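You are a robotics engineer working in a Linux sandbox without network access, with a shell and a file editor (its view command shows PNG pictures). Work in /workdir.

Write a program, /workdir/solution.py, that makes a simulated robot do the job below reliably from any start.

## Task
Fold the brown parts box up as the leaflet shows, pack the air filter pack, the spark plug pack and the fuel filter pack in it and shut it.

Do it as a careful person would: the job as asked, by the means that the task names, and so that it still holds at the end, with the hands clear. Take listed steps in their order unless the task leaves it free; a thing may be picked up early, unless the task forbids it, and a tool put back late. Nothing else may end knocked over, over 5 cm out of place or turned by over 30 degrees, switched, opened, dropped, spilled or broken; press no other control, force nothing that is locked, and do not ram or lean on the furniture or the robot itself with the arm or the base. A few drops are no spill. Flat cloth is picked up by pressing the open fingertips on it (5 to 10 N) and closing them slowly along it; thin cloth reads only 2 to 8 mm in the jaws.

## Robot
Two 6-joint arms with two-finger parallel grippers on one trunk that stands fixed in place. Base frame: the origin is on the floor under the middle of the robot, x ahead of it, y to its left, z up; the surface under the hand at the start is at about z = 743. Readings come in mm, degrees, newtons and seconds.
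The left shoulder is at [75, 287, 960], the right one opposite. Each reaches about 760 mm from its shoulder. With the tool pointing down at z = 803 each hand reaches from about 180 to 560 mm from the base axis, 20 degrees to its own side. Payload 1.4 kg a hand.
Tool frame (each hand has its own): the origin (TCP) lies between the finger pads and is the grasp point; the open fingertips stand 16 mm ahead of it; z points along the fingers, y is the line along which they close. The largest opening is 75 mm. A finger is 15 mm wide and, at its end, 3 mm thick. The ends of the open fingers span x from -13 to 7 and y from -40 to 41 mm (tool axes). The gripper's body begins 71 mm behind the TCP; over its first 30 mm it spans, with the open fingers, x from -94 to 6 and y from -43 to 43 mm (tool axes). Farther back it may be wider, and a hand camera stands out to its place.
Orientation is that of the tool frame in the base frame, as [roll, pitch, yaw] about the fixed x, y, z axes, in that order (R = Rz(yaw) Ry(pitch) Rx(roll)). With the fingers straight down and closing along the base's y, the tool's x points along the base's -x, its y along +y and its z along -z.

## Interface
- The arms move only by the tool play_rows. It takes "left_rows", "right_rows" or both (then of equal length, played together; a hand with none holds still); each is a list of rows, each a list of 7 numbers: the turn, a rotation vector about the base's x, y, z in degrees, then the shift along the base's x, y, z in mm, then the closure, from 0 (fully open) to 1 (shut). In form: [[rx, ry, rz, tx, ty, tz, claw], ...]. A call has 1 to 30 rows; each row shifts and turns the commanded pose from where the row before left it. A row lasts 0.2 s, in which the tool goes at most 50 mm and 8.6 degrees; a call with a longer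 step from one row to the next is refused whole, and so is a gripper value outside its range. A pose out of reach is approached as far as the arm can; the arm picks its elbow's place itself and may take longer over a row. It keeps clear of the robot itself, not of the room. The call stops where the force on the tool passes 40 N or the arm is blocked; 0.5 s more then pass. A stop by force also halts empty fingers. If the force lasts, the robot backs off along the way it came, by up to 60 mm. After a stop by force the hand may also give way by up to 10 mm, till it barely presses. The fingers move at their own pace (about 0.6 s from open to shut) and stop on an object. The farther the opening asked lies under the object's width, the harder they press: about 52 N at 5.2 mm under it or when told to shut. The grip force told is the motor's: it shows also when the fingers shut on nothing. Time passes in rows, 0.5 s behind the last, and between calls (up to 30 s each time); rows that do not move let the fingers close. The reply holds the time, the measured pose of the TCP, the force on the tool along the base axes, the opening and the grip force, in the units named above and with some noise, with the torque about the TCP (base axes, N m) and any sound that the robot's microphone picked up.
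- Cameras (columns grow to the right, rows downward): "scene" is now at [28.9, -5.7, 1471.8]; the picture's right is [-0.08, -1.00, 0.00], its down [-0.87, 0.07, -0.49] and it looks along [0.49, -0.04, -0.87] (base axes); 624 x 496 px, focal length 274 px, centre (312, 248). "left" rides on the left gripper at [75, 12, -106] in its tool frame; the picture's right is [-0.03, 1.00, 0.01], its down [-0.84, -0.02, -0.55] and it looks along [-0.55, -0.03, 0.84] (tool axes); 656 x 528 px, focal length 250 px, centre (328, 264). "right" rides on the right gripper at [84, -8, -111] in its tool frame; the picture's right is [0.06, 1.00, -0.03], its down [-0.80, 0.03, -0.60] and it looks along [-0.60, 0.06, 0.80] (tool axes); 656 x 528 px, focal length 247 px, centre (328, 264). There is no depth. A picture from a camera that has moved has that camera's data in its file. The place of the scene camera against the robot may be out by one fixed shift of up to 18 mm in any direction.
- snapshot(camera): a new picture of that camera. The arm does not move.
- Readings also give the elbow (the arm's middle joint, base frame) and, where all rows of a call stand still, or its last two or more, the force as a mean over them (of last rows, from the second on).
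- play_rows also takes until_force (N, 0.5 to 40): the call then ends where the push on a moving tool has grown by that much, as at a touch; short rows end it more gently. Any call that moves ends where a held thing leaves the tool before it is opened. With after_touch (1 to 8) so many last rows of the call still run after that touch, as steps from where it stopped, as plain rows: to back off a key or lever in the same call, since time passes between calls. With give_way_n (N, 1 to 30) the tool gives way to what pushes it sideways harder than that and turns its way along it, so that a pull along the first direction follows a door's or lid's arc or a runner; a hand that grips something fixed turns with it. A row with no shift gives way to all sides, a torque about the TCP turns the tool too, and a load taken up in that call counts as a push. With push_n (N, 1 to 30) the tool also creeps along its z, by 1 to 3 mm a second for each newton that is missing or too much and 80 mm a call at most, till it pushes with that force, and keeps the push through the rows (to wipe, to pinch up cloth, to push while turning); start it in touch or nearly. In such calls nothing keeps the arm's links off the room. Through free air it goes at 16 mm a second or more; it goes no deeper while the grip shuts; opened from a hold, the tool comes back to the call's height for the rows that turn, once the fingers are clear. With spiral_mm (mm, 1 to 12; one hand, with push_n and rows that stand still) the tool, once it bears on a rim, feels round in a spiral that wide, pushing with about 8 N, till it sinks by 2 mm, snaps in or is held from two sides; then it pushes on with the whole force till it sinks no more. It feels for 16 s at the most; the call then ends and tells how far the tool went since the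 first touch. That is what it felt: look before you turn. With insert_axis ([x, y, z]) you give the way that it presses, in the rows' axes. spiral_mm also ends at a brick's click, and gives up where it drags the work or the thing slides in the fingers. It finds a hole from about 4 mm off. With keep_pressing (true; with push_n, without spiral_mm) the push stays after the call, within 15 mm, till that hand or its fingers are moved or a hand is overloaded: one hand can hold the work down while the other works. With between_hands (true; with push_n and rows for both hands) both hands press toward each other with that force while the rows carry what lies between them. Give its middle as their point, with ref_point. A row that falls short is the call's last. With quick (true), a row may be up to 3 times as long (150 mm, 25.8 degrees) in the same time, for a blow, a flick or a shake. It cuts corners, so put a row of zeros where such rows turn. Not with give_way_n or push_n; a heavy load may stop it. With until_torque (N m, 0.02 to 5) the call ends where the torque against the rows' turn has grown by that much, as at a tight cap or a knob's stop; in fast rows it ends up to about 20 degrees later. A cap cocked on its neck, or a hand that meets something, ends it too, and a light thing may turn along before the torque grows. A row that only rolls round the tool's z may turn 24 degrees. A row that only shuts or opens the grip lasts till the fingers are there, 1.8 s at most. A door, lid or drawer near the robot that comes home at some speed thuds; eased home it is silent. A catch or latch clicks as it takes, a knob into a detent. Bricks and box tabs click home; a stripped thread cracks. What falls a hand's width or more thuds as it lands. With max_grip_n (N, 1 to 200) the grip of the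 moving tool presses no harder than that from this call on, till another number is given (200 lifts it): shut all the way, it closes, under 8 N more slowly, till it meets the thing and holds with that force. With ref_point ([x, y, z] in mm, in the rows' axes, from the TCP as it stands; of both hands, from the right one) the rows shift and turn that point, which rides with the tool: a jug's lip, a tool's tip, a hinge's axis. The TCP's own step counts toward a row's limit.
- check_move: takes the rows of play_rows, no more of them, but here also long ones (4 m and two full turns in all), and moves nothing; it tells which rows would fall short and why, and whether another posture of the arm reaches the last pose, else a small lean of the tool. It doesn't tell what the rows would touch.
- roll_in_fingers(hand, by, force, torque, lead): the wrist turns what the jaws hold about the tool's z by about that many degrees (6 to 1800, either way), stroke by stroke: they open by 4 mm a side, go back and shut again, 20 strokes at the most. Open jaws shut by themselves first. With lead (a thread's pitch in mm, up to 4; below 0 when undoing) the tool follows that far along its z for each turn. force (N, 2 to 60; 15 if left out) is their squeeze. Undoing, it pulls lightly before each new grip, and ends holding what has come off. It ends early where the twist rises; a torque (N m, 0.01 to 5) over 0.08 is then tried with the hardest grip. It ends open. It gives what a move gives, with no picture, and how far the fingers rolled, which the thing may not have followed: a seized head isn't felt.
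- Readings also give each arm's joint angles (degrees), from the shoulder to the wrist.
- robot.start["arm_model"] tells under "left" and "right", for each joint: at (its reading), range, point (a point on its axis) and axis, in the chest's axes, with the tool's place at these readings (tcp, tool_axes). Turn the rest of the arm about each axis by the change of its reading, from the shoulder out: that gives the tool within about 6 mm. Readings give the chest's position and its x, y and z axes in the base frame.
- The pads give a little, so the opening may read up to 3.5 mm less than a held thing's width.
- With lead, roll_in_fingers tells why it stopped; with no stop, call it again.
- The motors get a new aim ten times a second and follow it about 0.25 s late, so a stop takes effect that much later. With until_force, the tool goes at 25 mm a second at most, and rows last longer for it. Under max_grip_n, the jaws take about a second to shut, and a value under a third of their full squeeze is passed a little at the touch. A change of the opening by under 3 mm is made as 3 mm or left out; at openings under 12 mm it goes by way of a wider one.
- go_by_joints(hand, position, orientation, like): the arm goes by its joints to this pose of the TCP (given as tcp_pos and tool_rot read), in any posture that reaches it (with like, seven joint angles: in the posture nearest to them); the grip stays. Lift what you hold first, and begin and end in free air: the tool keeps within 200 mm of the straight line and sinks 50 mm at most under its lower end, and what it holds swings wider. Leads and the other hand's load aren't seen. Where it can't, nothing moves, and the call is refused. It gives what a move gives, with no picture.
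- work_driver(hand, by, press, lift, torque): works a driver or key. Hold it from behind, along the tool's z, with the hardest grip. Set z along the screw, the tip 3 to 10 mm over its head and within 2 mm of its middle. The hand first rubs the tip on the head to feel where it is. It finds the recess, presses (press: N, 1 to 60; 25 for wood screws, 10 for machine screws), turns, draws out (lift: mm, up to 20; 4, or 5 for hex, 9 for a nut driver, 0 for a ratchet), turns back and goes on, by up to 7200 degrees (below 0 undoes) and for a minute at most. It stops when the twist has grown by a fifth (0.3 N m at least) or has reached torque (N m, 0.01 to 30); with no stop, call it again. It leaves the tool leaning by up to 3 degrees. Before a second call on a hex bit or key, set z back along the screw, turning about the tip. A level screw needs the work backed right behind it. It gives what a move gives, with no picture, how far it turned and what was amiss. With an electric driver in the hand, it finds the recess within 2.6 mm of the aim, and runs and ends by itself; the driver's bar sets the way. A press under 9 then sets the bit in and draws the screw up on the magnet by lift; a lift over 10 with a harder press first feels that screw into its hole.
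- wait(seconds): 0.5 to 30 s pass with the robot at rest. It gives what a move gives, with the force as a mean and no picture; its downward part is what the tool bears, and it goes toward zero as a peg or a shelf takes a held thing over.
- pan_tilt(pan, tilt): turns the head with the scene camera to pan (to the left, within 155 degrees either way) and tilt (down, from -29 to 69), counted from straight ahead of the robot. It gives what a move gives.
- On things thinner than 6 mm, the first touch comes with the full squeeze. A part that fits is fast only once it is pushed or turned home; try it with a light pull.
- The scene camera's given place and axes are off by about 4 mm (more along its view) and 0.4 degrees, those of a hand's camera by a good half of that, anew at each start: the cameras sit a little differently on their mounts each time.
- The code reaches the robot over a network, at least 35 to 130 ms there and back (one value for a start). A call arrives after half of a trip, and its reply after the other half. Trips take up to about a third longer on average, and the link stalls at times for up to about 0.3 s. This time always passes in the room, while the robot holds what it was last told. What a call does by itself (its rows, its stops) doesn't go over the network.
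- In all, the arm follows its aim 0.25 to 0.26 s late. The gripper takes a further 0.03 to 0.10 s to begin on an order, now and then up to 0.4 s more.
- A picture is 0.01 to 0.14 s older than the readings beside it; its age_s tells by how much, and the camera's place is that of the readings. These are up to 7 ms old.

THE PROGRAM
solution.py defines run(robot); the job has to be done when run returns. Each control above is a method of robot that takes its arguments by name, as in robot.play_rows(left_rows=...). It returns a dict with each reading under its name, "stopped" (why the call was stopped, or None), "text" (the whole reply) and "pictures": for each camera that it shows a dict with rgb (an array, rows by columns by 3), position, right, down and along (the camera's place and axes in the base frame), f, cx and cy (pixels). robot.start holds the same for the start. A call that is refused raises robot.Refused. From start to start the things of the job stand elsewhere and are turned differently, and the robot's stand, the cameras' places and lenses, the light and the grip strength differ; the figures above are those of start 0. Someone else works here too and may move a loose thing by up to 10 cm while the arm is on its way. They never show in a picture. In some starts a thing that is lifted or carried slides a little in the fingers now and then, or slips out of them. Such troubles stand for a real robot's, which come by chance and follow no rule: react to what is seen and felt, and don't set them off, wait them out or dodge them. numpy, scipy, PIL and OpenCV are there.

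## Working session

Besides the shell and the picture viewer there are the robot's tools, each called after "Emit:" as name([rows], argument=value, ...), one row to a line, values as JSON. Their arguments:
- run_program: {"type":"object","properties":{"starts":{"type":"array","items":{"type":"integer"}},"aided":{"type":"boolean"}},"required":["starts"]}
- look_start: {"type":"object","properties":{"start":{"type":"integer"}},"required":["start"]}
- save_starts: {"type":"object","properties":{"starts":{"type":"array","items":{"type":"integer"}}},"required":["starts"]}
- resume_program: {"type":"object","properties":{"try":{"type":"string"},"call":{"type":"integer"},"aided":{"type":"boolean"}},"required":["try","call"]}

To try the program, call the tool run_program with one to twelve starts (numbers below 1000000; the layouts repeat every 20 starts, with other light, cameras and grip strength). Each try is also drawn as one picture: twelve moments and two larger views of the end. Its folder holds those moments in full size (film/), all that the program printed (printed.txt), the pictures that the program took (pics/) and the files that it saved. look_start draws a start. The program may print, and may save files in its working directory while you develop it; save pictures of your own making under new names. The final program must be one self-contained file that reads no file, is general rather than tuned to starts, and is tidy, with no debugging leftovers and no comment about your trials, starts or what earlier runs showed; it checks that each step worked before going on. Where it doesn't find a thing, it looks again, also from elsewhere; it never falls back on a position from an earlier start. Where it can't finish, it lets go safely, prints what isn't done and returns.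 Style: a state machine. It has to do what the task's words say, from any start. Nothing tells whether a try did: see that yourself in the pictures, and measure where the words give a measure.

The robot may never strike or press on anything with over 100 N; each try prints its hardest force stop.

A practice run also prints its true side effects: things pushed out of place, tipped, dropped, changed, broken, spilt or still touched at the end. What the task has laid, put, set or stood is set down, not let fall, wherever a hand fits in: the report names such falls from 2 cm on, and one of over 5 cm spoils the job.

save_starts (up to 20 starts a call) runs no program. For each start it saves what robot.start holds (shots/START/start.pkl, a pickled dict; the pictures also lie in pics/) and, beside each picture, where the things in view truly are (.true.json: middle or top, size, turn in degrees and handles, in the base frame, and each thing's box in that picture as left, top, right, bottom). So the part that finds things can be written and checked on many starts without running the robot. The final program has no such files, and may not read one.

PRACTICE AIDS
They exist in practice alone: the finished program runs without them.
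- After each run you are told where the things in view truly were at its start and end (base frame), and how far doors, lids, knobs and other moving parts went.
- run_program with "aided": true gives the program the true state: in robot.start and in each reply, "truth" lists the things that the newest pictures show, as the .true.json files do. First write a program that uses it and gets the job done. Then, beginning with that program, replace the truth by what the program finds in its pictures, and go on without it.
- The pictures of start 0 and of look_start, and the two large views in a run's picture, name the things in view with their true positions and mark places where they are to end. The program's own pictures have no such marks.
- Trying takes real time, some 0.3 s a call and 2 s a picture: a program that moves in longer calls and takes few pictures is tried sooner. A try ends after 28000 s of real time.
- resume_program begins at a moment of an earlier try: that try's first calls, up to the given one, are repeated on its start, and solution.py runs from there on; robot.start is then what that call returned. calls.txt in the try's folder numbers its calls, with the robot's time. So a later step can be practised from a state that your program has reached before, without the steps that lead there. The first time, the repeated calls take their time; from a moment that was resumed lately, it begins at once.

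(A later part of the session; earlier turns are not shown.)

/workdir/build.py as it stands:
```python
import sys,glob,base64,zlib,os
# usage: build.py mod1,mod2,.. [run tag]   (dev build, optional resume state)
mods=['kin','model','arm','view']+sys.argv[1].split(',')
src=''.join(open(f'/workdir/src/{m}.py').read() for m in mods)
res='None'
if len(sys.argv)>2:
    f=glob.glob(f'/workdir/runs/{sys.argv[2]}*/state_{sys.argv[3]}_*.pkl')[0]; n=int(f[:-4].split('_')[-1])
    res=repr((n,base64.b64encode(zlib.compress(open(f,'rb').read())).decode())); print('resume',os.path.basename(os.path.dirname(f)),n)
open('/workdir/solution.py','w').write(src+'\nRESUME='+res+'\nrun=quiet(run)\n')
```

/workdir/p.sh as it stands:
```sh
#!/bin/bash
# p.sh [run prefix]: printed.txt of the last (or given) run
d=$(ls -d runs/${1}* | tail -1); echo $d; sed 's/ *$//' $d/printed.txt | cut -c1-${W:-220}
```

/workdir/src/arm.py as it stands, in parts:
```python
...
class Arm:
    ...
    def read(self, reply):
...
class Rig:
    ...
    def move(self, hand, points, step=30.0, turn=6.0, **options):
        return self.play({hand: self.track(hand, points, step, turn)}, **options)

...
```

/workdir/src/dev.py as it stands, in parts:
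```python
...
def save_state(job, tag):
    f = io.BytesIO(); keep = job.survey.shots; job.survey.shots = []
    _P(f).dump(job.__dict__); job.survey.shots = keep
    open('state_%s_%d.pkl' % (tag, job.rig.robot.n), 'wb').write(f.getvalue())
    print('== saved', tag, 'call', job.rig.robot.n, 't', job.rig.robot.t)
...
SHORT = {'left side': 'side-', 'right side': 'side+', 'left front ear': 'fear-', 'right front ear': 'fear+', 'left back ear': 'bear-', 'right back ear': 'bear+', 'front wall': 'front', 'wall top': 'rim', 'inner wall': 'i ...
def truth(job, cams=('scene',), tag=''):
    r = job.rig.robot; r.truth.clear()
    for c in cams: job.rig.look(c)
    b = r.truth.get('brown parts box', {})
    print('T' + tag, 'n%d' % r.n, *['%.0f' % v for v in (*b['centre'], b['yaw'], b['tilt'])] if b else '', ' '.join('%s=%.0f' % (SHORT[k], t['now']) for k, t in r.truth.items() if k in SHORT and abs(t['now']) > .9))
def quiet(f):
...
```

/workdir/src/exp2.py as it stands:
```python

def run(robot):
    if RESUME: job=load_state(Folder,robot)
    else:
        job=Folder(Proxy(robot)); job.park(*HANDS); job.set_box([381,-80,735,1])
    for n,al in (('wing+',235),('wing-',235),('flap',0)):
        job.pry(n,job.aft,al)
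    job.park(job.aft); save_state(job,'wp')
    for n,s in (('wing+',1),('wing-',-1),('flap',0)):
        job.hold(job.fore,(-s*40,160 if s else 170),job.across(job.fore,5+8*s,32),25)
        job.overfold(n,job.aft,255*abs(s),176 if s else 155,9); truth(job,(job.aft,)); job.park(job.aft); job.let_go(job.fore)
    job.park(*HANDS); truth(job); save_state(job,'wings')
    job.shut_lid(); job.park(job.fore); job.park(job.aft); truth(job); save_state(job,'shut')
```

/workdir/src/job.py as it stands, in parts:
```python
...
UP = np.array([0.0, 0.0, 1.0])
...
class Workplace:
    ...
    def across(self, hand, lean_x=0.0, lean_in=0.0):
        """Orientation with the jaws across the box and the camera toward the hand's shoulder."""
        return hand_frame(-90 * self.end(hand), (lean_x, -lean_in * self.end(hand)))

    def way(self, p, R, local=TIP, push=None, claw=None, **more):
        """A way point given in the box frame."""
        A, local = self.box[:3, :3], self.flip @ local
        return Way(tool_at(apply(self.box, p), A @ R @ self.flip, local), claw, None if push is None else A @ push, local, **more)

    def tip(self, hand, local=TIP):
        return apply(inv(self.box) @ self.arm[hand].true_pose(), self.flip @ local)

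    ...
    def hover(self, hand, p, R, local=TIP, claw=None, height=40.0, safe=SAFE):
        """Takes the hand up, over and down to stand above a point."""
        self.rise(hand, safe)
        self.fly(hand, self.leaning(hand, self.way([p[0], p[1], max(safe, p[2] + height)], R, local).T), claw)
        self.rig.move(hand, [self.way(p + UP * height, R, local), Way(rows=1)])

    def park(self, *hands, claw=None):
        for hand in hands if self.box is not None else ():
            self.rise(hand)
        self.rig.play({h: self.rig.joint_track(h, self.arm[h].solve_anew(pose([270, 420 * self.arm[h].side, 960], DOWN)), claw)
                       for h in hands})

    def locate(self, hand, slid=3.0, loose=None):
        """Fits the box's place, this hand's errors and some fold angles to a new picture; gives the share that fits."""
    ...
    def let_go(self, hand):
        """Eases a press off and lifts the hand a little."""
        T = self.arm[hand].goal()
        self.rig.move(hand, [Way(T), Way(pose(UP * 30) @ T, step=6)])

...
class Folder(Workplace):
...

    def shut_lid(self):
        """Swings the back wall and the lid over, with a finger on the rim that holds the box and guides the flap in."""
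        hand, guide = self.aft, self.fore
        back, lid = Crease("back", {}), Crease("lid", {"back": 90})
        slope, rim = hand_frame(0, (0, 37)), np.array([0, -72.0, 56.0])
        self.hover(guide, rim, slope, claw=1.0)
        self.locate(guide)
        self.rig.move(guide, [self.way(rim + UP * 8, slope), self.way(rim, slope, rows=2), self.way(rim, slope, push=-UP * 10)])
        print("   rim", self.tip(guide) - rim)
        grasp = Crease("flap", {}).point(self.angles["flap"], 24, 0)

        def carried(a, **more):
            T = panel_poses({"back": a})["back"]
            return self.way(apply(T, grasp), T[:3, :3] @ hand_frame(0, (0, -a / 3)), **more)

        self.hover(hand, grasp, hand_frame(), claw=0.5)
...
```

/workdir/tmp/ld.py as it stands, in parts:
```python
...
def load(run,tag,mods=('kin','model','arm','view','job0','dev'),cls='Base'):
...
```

Emit:
resume_program(try="031_start1", call=321, aided=true)

```text
start 1: the program ran to its end; ended at 716 s after 195 calls; force stops 0; side effects: none; picture: runs/032_start1/film.png
truly, at the start (base frame, mm): brown parts box middle [324.0, -103.0, 734.0], turned 2.0 degrees; air filter pack middle [324.0, -352.0, 743.0], turned 176.0 degrees; brown parts box inside top [324.0, -101.0, 735.0], turned 2.0 degrees; spark plug pack middle [484.0, -377.0, 745.0], turned -32.0 degrees; fuel filter pack middle [420.0, 356.0, 744.0], turned -130.0 degrees; brown parts box inner wall middle [328.0, -270.0, 734.0], turned to -0.0 degrees (shut 90.0, open 0.0); brown parts box wall top middle [327.0, -241.0, 734.0], turned to -0.0 degrees (shut 90.0, open 0.0); brown parts box lid middle [318.0, 109.0, 734.0], turned to 0.0 degrees (shut 90.0, open 0.0); brown parts box front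 wall middle [327.0, -211.0, 734.0], turned to -0.0 degrees (shut 90.0, open 0.0); brown parts box back wall middle [321.0, 6.0, 734.0], turned to -0.0 degrees (shut 90.0, open 0.0); brown parts box left lid wing middle [205.0, 109.0, 734.0], turned to 0.0 degrees (shut 90.0, open 0.0); brown parts box left back ear middle [198.0, 2.0, 734.0], turned to 0.0 degrees (shut 90.0, open 0.0); brown parts box right front ear middle [450.0, -207.0, 734.0], turned to -0.0 degrees (shut 90.0, open 0.0); brown parts box lid flap middle [315.0, 207.0, 734.0], turned to 0.0 degrees (shut 90.0, open 0.0); brown parts box left front ear middle [204.0, -213.0, 734.0], turned to -0.0 degrees (shut 90.0, open 0.0); brown parts box right lid wing middle [430.0, 115.0, 734.0], turned to 0.0 degrees (shut 90.0, open 0.0)
truly, at the end (base frame, mm): brown parts box middle [386.0, -87.0, 734.0], turned 1.0 degrees; air filter pack middle [324.0, -352.0, 743.0], turned 176.0 degrees; brown parts box inside top [386.0, -85.0, 735.0], turned 1.0 degrees; spark plug pack middle [484.0, -377.0, 745.0], turned -32.0 degrees; fuel filter pack middle [420.0, 356.0, 744.0], turned -130.0 degrees; brown parts box lid flap middle [381.0, 204.0, 756.0], turned to 81.1 degrees (shut 90.0, open 0.0); brown parts box wall top middle [388.0, -203.0, 777.0], turned to 55.8 degrees (shut 90.0, open 0.0); brown parts box inner wall middle [387.0, -177.0, 786.0], turned to 63.4 degrees (shut 90.0, open 0.0); brown parts box left front ear middle [320.0, -167.0, 760.0], turned to 87.5 degrees (shut 90.0, open 0.0); brown parts box front wall middle [387.0, -186.0, 754.0], turned to 48.2 degrees (shut 90.0, open 0.0); brown parts box left lid wing middle [294.0, 126.0, 754.0], turned to 100.6 degrees (shut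 90.0, open 0.0); brown parts box lid middle [383.0, 124.0, 734.0], turned to 0.0 degrees (shut 90.0, open 0.0); brown parts box right lid wing middle [475.0, 129.0, 754.0], turned to 89.8 degrees (shut 90.0, open 0.0); brown parts box left side middle [290.0, -88.0, 761.0], turned to 90.5 degrees (shut 90.0, open 0.0); brown parts box left back ear middle [315.0, 3.0, 760.0], turned to 65.3 degrees (shut 90.0, open 0.0); brown parts box right side middle [482.0, -85.0, 761.0], turned to 90.5 degrees (shut 90.0, open 0.0)
truly, parts that move: brown parts box inner wall turns from 90 (shut) to 0 (open) degrees: -0 at the start, -1.3 to 108.7 on the way, 63.4 at the end; brown parts box wall top turns from 90 (shut) to 0 (open) degrees: -0 at the start, -0 to 97.7 on the way, 55.8 at the end; brown parts box lid turns from 90 (shut) to 0 (open) degrees: 0 at the start, -0.6 to 3.6 on the way, 0 at the end; brown parts box front wall turns from 90 (shut) to 0 (open) degrees: -0 at the start, -0 to 90.5 on the way, 48.2 at the end; brown parts box back wall turns from 90 (shut) to 0 (open) degrees: -0 at the start, -2.5 to 2.1 on the way, -0.1 at the end; brown parts box left lid wing turns from 90 (shut) to 0 (open) degrees: 0 at the start, 0 to 170.5 on the way, 100.6 at the end; brown parts box left back ear turns from 90 (shut) to 0 (open) degrees: 0 at the start, 0 to 65.5 on the way, 65.3 at the end; brown parts box right front ear turns from 90 (shut) to 0 (open) degrees: -0 at the start, -0 to 90.1 on the way, 87.7 at the end
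```

```bash
cd /workdir && W=260 ./p.sh | sed -E 's/ (fear.|side.|front|rim|inner)=[0-9]+//g'
```

```text
runs/032_start1
   # 322 left hand out of reach, approached as far as the arm can: row 12 (row 12: the arm can't take that pose from this posture; short by 18.0 mm and 4.0 degrees)
   locate left 0.77 172 [-1.9  2.5  0.5] [ 2.2 -1.5  3.7] []
   pry 67.3 62.2 30.0 40.0 [-0.2 -5.3 -4.6]
T n329 386 -88 734 1 0 wing+=35 bear+=83 bear-=66
   pry 63.3 55.5 49.0 34.0 [-0.9 -6.5 -6.1]
T n334 386 -88 734 1 0 wing+=58 bear+=83 bear-=65
   locate left 0.8 113 [-0.4 -4.8  0.2] [1.5 0.7 0.7] []
   pry 69.9 55.9 31.0 38.0 [-3.8  0.1 -2.6]
T n345 383 -89 734 1 0 wing-=6 bear-=65 wing+=27 bear+=83
   pry 68.5 55.9 46.0 42.0 [-7.1  2.6 -3.3]
T n350 384 -89 734 1 0 wing-=54 bear-=65 wing+=27 bear+=83
   locate left 0.79 135 [-0.7  1.  -0.5] [ 1.9 -3.   2.4] []
   pry 71.0 66.2 32.0 42.0 [-3.5 -1.7 -2.9]
T n361 384 -88 734 1 0 flap=36 wing+=27 wing-=24 bear-=65 bear+=83
   pry 65.1 55.1 50.0 38.0 [-4.3  3.4 -3.3]
T n366 384 -88 734 1 0 flap=58 wing+=27 wing-=24 bear-=65 bear+=83
== saved wp call 370 t 533.6
   locate left 0.7 227 [-0.7  0.2  0.1] [ 2.5 -2.1  3.6] [-2.3]
   crank 11/34/2.0 25/31/2.3 34/30/2.2 46/29/2.7 59/28/3.0 75/26/2.9 84/27/2.4 91/27/3.0 96/27/4.0 109/27/5.1 119/27/5.2 132/28/5.7 149/27/5.6 164/27/5.0 175/27/4.7
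T n393 386 -87 734 1 0 flap=27 wing+=172 bear-=65 wing-=24 bear+=83
T n396 386 -87 734 1 0 bear-=65 wing-=24 wing+=90 bear+=83 flap=27
   locate left 0.58 206 [ 2.5 -5.  -0.2] [ 1.4 -0.4  0.7] [-1.2]
   crank 24/36/2.0 35/39/1.3 39/40/1.7 42/40/3.0 50/39/4.5 59/38/5.3 83/37/5.9 94/36/4.4 110/36/4.7 125/35/4.2 138/34/3.9 153/33/3.8 164/32/3.6 168/32/3.8 170/33/5.1 170/33/6.1 172/33/7.1 173/34/7.9 173/34/8.6 173/34/9.0
T n427 386 -87 734 1 0 flap=27 wing-=170 bear+=83 wing+=90 bear-=65
T n430 386 -87 734 1 0 bear+=83 wing+=90 wing-=101 bear-=65 flap=27
   locate left 0.33 268 [-0.  -2.   0.3] [-1.1 -1.4  1.4] [0.]
   crank 19/37/2.0 26/35/1.2 36/32/2.1 41/31/2.7 47/31/3.9 63/32/4.8 91/37/4.4 112/36/2.9 130/35/1.7 141/34/1.0 154/34/1.3
T n452 386 -87 734 1 0 flap=155 wing+=90 bear-=65 bear+=83 wing-=101
T n455 386 -87 734 1 0 bear-=65 bear+=83 wing-=101 flap=81 wing+=90
T n460 386 -87 734 1 0 flap=81 wing-=101 wing+=90
== saved wings call 460 t 653.5
   locate right 0.28 239 [ 0.8  3.6 -0.3] [ 0.3 -0.5  0.1] []
   rim [ 2.7 -5.4 -2.4]
   flap 2.6
T n469 386 -86 739 1 4 flap=81 wing+=90 wing-=101 back=-2
   crank 8/206/0.5 12/204/0.3 17/201/0.1 21/198/0.0 26/196/0.0 31/194/0.0 36/193/0.0 41/190/0.0 46/190/0.0 52/187/0.0 58/185/0.0 64/185/0.0 71/185/0.0 77/181/0.0 83/180/0.0 89/177/0.0 95/176/0.0
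T n489 386 -87 734 1 0 bear+=83 bear-=65 wing+=90
   crank 16/116/1.5 23/112/0.8 30/111/0.4 36/111/0.0 42/114/0.0 47/113/0.0
T n497 386 -87 734 1 0 bear+=83 bear-=65 wing+=90
   crank 55/111/1.5 61/110/1.0 66/111/0.7
T n502 386 -87 734 1 0 bear+=83 bear-=65 wing-=101
   crank 73/108/1.5 80/108/1.1
T n506 386 -87 734 1 0 bear+=83 bear-=65 wing-=101
   crank 91/104/2.5
T n510 386 -87 734 1 0 bear+=83 bear-=65 wing-=101
T n516 386 -87 734 1 0 flap=81 wing-=101 wing+=90 bear-=65
== saved shut call 516 t 716.0
```

```bash
cd /workdir && grep '^T' runs/032_start1/printed.txt | sed -E 's/ (fear.|side.|bear.|wing.|flap)=[0-9]+//g' | sed -n '1p;12,16p'; ls runs/032_start1/pics | grep png | tail -18 | tr '\n' ' '; python3 - <<'E'
from PIL import Image
import glob
f=sorted(glob.glob('/workdir/runs/032_start1/pics/*.png'))[-14:-10]
o=Image.new('RGB',(1312,1056))
for i,x in enumerate(f): o.paste(Image.open(x),(656*(i%2),528*(i//2)))
o.resize((1050,845)).save('/workdir/tmp/a.png'); print(f)
E
```

```text
T n329 386 -88 734 1 0 inner=108
T n455 386 -87 734 1 0
T n460 386 -87 734 1 0 rim=53 inner=63 front=52
T n469 386 -86 739 1 4 inner=64 rim=57 front=50 back=-2
T n489 386 -87 734 1 0 inner=64 rim=58 front=49
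T n497 386 -87 734 1 0 inner=64 rim=58 front=48
483_left.png 493_left.png 506_left.png 509_left.png 514_scene.png 517_right.png 523_left.png 543_right.png 544_scene.png 551_right.png 552_scene.png 556_right.png 557_scene.png 560_right.png 561_scene.png 564_right.png 565_scene.png 571_scene.png ['/workdir/runs/032_start1/pics/514_scene.png', '/workdir/runs/032_start1/pics/517_right.png', '/workdir/runs/032_start1/pics/523_left.png', '/workdir/runs/032_start1/pics/543_right.png']
```

View /workdir/tmp/a.png

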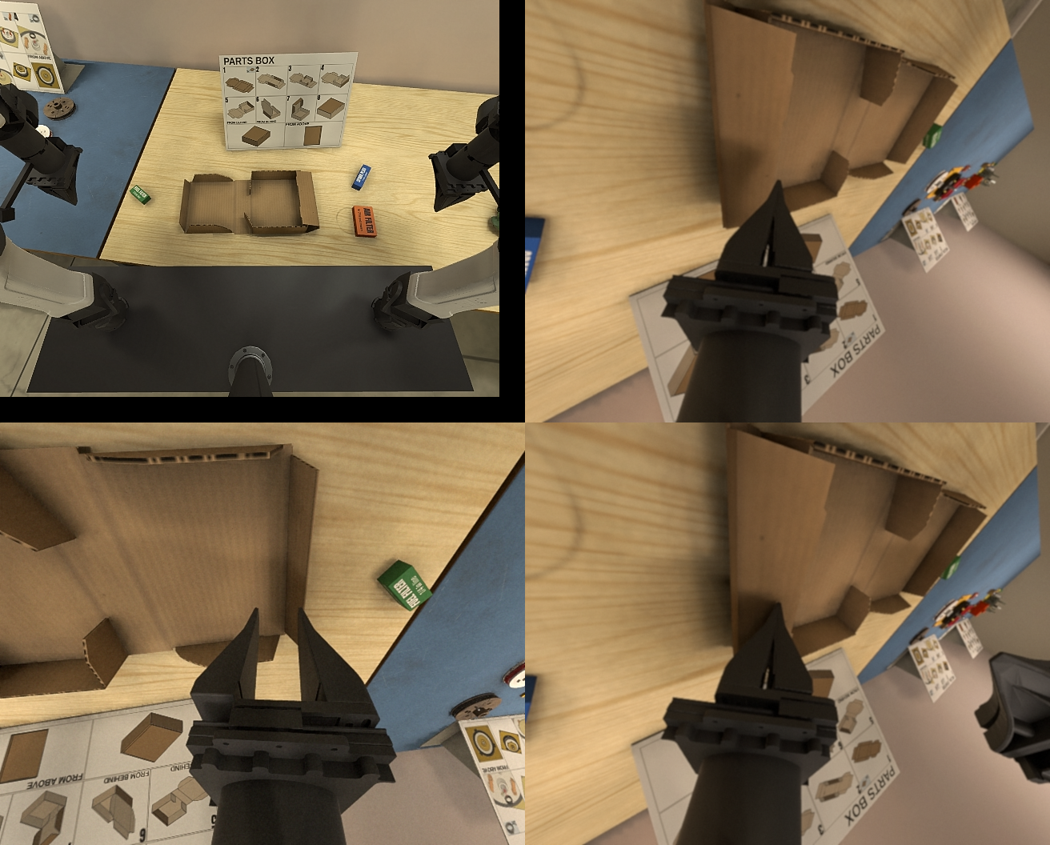

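```bash
cd /workdir
python3 - <<'E'
s=open('src/job.py').read()
s=s.replace('''    def shut_lid(self):''','''    def press_rim(self):
        hand, R, p = self.fore, self.across(self.fore), np.array([0, -76.5, 55.0])
        self.hover(hand, p, R, claw=1.0)
        self.locate(hand)
        self.rig.move(hand, [self.way(p + UP * 8, R), self.way(p, R, rows=2)])
        for force in (5, 10, 18, 28):
            self.rig.move(hand, [self.way(p, R, push=-UP * force, rows=2)])
            print("   press", force, self.tip(hand) - p); truth(self, (hand,))
        self.let_go(hand)

    def shut_lid(self):''')
s=s.replace("self.way(rim, slope, push=-UP * 10)","self.way(rim, slope, push=(0, 2, -18))")
open('src/job.py','w').write(s)
s=open('src/exp2.py').read()
s=s.replace("    for n,al in","    job.press_rim(); job.park(job.fore); truth(job); save_state(job,'click')\n    for n,al in")
open('src/exp2.py','w').write(s)
s=open('src/dev.py').read()
s=s.replace("if k in SHORT and abs(t['now']) > .9))","if k in SHORT and abs(t['now'] - LAST.get(k, 0)) > 1.9 and LAST.update({k: t['now']}) is None))").replace("def truth(","LAST = {}\ndef truth(")
open('src/dev.py','w').write(s)
E
python3 build.py job,dev,exp2 031 front
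```

```text
resume 031_start1 321
```

Emit:
resume_program(try="031_start1", call=321, aided=true)

```text
start 1: the program ran to its end; ended at 736 s after 213 calls; force stops 0; side effects: none; picture: runs/033_start1/film.png
truly, at the start (base frame, mm): brown parts box middle [324.0, -103.0, 734.0], turned 2.0 degrees; air filter pack middle [324.0, -352.0, 743.0], turned 176.0 degrees; brown parts box inside top [324.0, -101.0, 735.0], turned 2.0 degrees; spark plug pack middle [484.0, -377.0, 745.0], turned -32.0 degrees; fuel filter pack middle [420.0, 356.0, 744.0], turned -130.0 degrees; brown parts box inner wall middle [328.0, -270.0, 734.0], turned to -0.0 degrees (shut 90.0, open 0.0); brown parts box wall top middle [327.0, -241.0, 734.0], turned to -0.0 degrees (shut 90.0, open 0.0); brown parts box lid middle [318.0, 109.0, 734.0], turned to 0.0 degrees (shut 90.0, open 0.0); brown parts box front wall middle [327.0, -211.0, 734.0], turned to -0.0 degrees (shut 90.0, open 0.0); brown parts box back wall middle [321.0, 6.0, 734.0], turned to -0.0 degrees (shut 90.0, open 0.0); brown parts box left lid wing middle [205.0, 109.0, 734.0], turned to 0.0 degrees (shut 90.0, open 0.0); brown parts box left back ear middle [198.0, 2.0, 734.0], turned to 0.0 degrees (shut 90.0, open 0.0); brown parts box right front ear middle [450.0, -207.0, 734.0], turned to -0.0 degrees (shut 90.0, open 0.0); brown parts box lid flap middle [315.0, 207.0, 734.0], turned to 0.0 degrees (shut 90.0, open 0.0); brown parts box left front ear middle [204.0, -213.0, 734.0], turned to -0.0 degrees (shut 90.0, open 0.0); brown parts box right lid wing middle [430.0, 115.0, 734.0], turned to 0.0 degrees (shut 90.0, open 0.0)
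truly, at the end (base frame, mm): brown parts box middle [370.0, -201.0, 734.0], turned -19.0 degrees; air filter pack middle [324.0, -352.0, 743.0], turned 176.0 degrees; brown parts box inside top [371.0, -200.0, 736.0], turned -19.0 degrees; spark plug pack middle [484.0, -377.0, 745.0], turned -32.0 degrees; fuel filter pack middle [420.0, 356.0, 744.0], turned -130.0 degrees; brown parts box wall top middle [333.0, -310.0, 778.0], turned to 55.1 degrees (shut 90.0, open 0.0); brown parts box inner wall middle [342.0, -285.0, 787.0], turned to 62.8 degrees (shut 90.0, open 0.0); brown parts box front wall middle [338.0, -294.0, 754.0], turned to 50.4 degrees (shut 90.0, open 0.0); brown parts box left front ear middle [282.0, -254.0, 760.0], turned to 88.2 degrees (shut 90.0, open 0.0); brown parts box left side middle [280.0, -170.0, 761.0], turned to 91.1 degrees (shut 90.0, open 0.0); brown parts box right side middle [462.0, -233.0, 761.0], turned to 90.1 degrees (shut 90.0, open 0.0); brown parts box right back ear middle [461.0, -146.0, 761.0], turned to 83.0 degrees (shut 90.0, open 0.0); brown parts box left back ear middle [334.0, -93.0, 761.0], turned to 65.7 degrees (shut 90.0, open 0.0); brown parts box lid flap middle [464.0, 71.0, 774.0], turned to 80.3 degrees (shut 90.0, open 0.0); brown parts box back wall middle [406.0, -99.0, 734.0], turned to -1.5 degrees (shut 90.0, open 0.0); brown parts box left lid wing middle [354.0, 28.0, 764.0], turned to 93.4 degrees (shut 90.0, open 0.0)
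truly, parts that move: brown parts box inner wall turns from 90 (shut) to 0 (open) degrees: -0 at the start, -0 to 108.6 on the way, 62.8 at the end; brown parts box wall top turns from 90 (shut) to 0 (open) degrees: -0 at the start, -0 to 70.2 on the way, 55.1 at the end; brown parts box lid turns from 90 (shut) to 0 (open) degrees: 0 at the start, -1.7 to 35.4 on the way, 13.3 at the end; brown parts box front wall turns from 90 (shut) to 0 (open) degrees: -0 at the start, -0 to 89.8 on the way, 50.4 at the end; brown parts box back wall turns from 90 (shut) to 0 (open) degrees: -0 at the start, -3.8 to 10.4 on the way, -1.5 at the end; brown parts box left lid wing turns from 90 (shut) to 0 (open) degrees: 0 at the start, 0 to 172 on the way, 93.4 at the end; brown parts box left back ear turns from 90 (shut) to 0 (open) degrees: 0 at the start, 0 to 66 on the way, 65.7 at the end; brown parts box right front ear turns from 90 (shut) to 0 (open) degrees: -0 at the start, -0 to 88.8 on the way, 87.3 at the end
```

```bash
cd /workdir && W=200 ./p.sh | sed '/saved click/,/saved wings/{/^   /d}'
```

```text
runs/033_start1
   locate right 0.94 177 [-0.  -0.7  0.2] [0.1 0.8 0.6] []
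   press 5 [ 1.9 -0.1  2.3]
T n327 385 -88 734 1 0 rim=70 inner=108 front=90 side+=90 side-=90 bear+=83 bear-=66
   press 10 [1.1 1.2 1.9]
T n329 385 -88 734 1 0
   press 18 [0.9 1.2 1.1]
T n331 385 -88 734 1 0
   press 28 [-0.6  0.5 -2. ]
T n333 385 -88 734 1 0
T n337 385 -88 734 1 0
== saved click call 337 t 471.2
T n345 386 -88 734 1 0 wing+=36
T n350 386 -88 734 1 0 wing+=63
T n361 385 -88 734 1 0 wing-=30 wing+=30 inner=106
T n366 385 -88 734 1 0 wing-=58
T n377 385 -86 734 1 0 flap=35 wing-=27 rim=53 inner=63
T n382 384 -85 734 1 0 flap=61
== saved wp call 386 t 550.3
T n409 387 -83 734 2 0 flap=28 wing+=172 fear-=88
T n412 387 -83 734 2 0 wing+=90
T n438 387 -83 734 1 0 wing-=172 fear+=88
T n441 387 -83 734 1 0 wing-=94
T n463 388 -83 734 1 0 flap=156
T n466 388 -82 734 1 0 flap=81
T n471 388 -82 734 1 0 front=51
== saved wings call 471 t 665.5
   locate right 0.42 238 [ 2.2  6.3 -0.1] [ 0.5 -1.   0.3] []
   rim [ 2.1 -4.9 -3.6]
   flap 2.6
T n480 387 -84 752 2 13 flap=89 rim=57 front=49 back=-4
   crank 8/201/0.5 12/201/0.2 16/200/0.1 19/200/0.0 23/196/0.0 27/196/0.0 30/195/0.0 34/195/0.0 38/195/0.0 43/196/0.0 47/196/0.0 51/196/0.0 56/195/0.0 61/192/0.0 66/190/0.0 69/189/0.0 73/179/0.1 77/17
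T n505 385 -96 802 -1 56 rim=55 back=3 front=56 lid=17 fear-=103
   crank 13/114/1.5 19/108/1.0 25/106/0.7 31/106/0.4 36/108/0.2 41/108/0.0 46/109/0.0
T n514 385 -113 811 -1 70 rim=52 front=69 fear-=113
   crank 52/107/1.5 55/117/1.2 62/106/1.4 68/105/0.8
T n520 385 -118 814 -2 74 front=72 back=0 fear-=89 lid=13
   crank 76/102/1.5 82/104/0.9
T n524 385 -117 813 -2 74
   crank 94/101/2.5
T n528 377 -176 797 -20 51 front=51 rim=55
T n534 370 -201 734 -19 0 flap=80
== saved shut call 534 t 736.1
```

```bash
cd /workdir && ls runs/022_start1/pics runs/030_start1/pics 2>/dev/null | grep png | tr '\n' ' '; echo; ls runs/031_start1/pics runs/033_start1/pics | grep png | head -18 | tr '\n' ' '; cat tmp/ld.py; python3 - <<'E'
import json
t=json.load(open('/workdir/shots/1/pics/000_scene.true.json'))
for x in (t if isinstance(t,list) else t.get('things',t)):
    if x['name'] in ('brown parts box','brown parts box inner wall','brown parts box wall top','brown parts box front wall'): print(x)
E
```

```text
189_left.png 198_left.png 211_left.png 214_left.png 217_left.png 232_left.png 236_left.png 246_right.png 264_right.png 267_right.png 270_right.png 288_right.png 292_right.png 296_scene.png 299_right.png 304_right.png 310_right.png 315_scene.png 321_right.png 338_right.png 339_scene.png 350_right.png 351_scene.png 353_right.png 355_right.png 357_right.png 359_right.png 361_right.png 367_scene.png 
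317_scene.png 323_right.png 340_right.png 341_scene.png 357_right.png 359_right.png 367_scene.png 370_scene.png 373_right.png 376_right.png 378_right.png 380_right.png 382_right.png 386_scene.png 389_left.png 394_left.png 399_left.png 406_left.png import sys,glob,pickle,io,numpy as np,cv2,types
sys.path.insert(0,'/workdir/tmp')
def load(run,tag,mods=('kin','model','arm','view','job0','dev'),cls='Base'):
    import base64,zlib
    g={'__name__':'sol'}
    for m in mods: exec(compile(open(f'/workdir/src/{m}.py').read(),m,'exec'),g)
    f=glob.glob(f'/workdir/runs/{run}*/state_{tag}_*.pkl')[0]
    g['RESUME']=(0,base64.b64encode(zlib.compress(open(f,'rb').read())))
    r=types.SimpleNamespace(start={},Refused=Exception)
    return g,g['load_state'](g[cls],r)
{'name': 'brown parts box', 'centre': [324.0, -103.0, 734.0], 'size': [193.0, 163.0, 3.0], 'yaw': 2.0, 'tilt': 0, 'foot_top_z': [732.0, 735.0], 'box': [326, 219, 395, 292]}
{'name': 'brown parts box inner wall', 'centre': [328.0, -270.0, 734.0], 'handles': [[329.0, -288.0, 734.0]], 'moves': 'turns', 'axis': [-1.0, -0.03, 0.0], 'pivot': [328.0, -244.0, 734.0], 'now': -0.0, 'shut_open': [90.0, 0.0], 'box': [411, 220, 442, 290]}
{'name': 'brown parts box wall top', 'centre': [327.0, -241.0, 734.0], 'moves': 'turns', 'axis': [-1.0, -0.03, 0.0], 'pivot': [327.0, -237.0, 734.0], 'now': -0.0, 'shut_open': [90.0, 0.0], 'box': [409, 220, 421, 290]}
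{'name': 'brown parts box front wall', 'centre': [327.0, -211.0, 734.0], 'moves': 'turns', 'axis': [-1.0, -0.03, 0.0], 'pivot': [326.0, -184.0, 734.0], 'now': -0.0, 'shut_open': [90.0, 0.0], 'box': [388, 219, 418, 292]}
```

```bash
cd /workdir && ls && wc -l src/*.py && ls runs
```

```text
build.py
dry.py
k.pkl
p.sh
pics
runs
shots
solution.py
src
start0
tmp
  209 src/arm.py
   52 src/dev.py
   16 src/exp.py
   44 src/exp1.py
   14 src/exp2.py
  403 src/job.py
   69 src/job0.py
   98 src/kin.py
   53 src/model.py
  315 src/view.py
 1273 total
002_start1
003_start14
004_start7
005_start7
006_start7
007_start7
008_start7
009_start7
010_start7
011_start7
012_start7
013_start7
014_start7
015_start7
016_start7
017_start7
018_start7
019_start1
020_start1
021_start1
022_start1
023_start1
024_start1
025_start7
026_start1
027_start1
028_start1
029_start1
030_start1
031_start1
032_start1
033_start1
```

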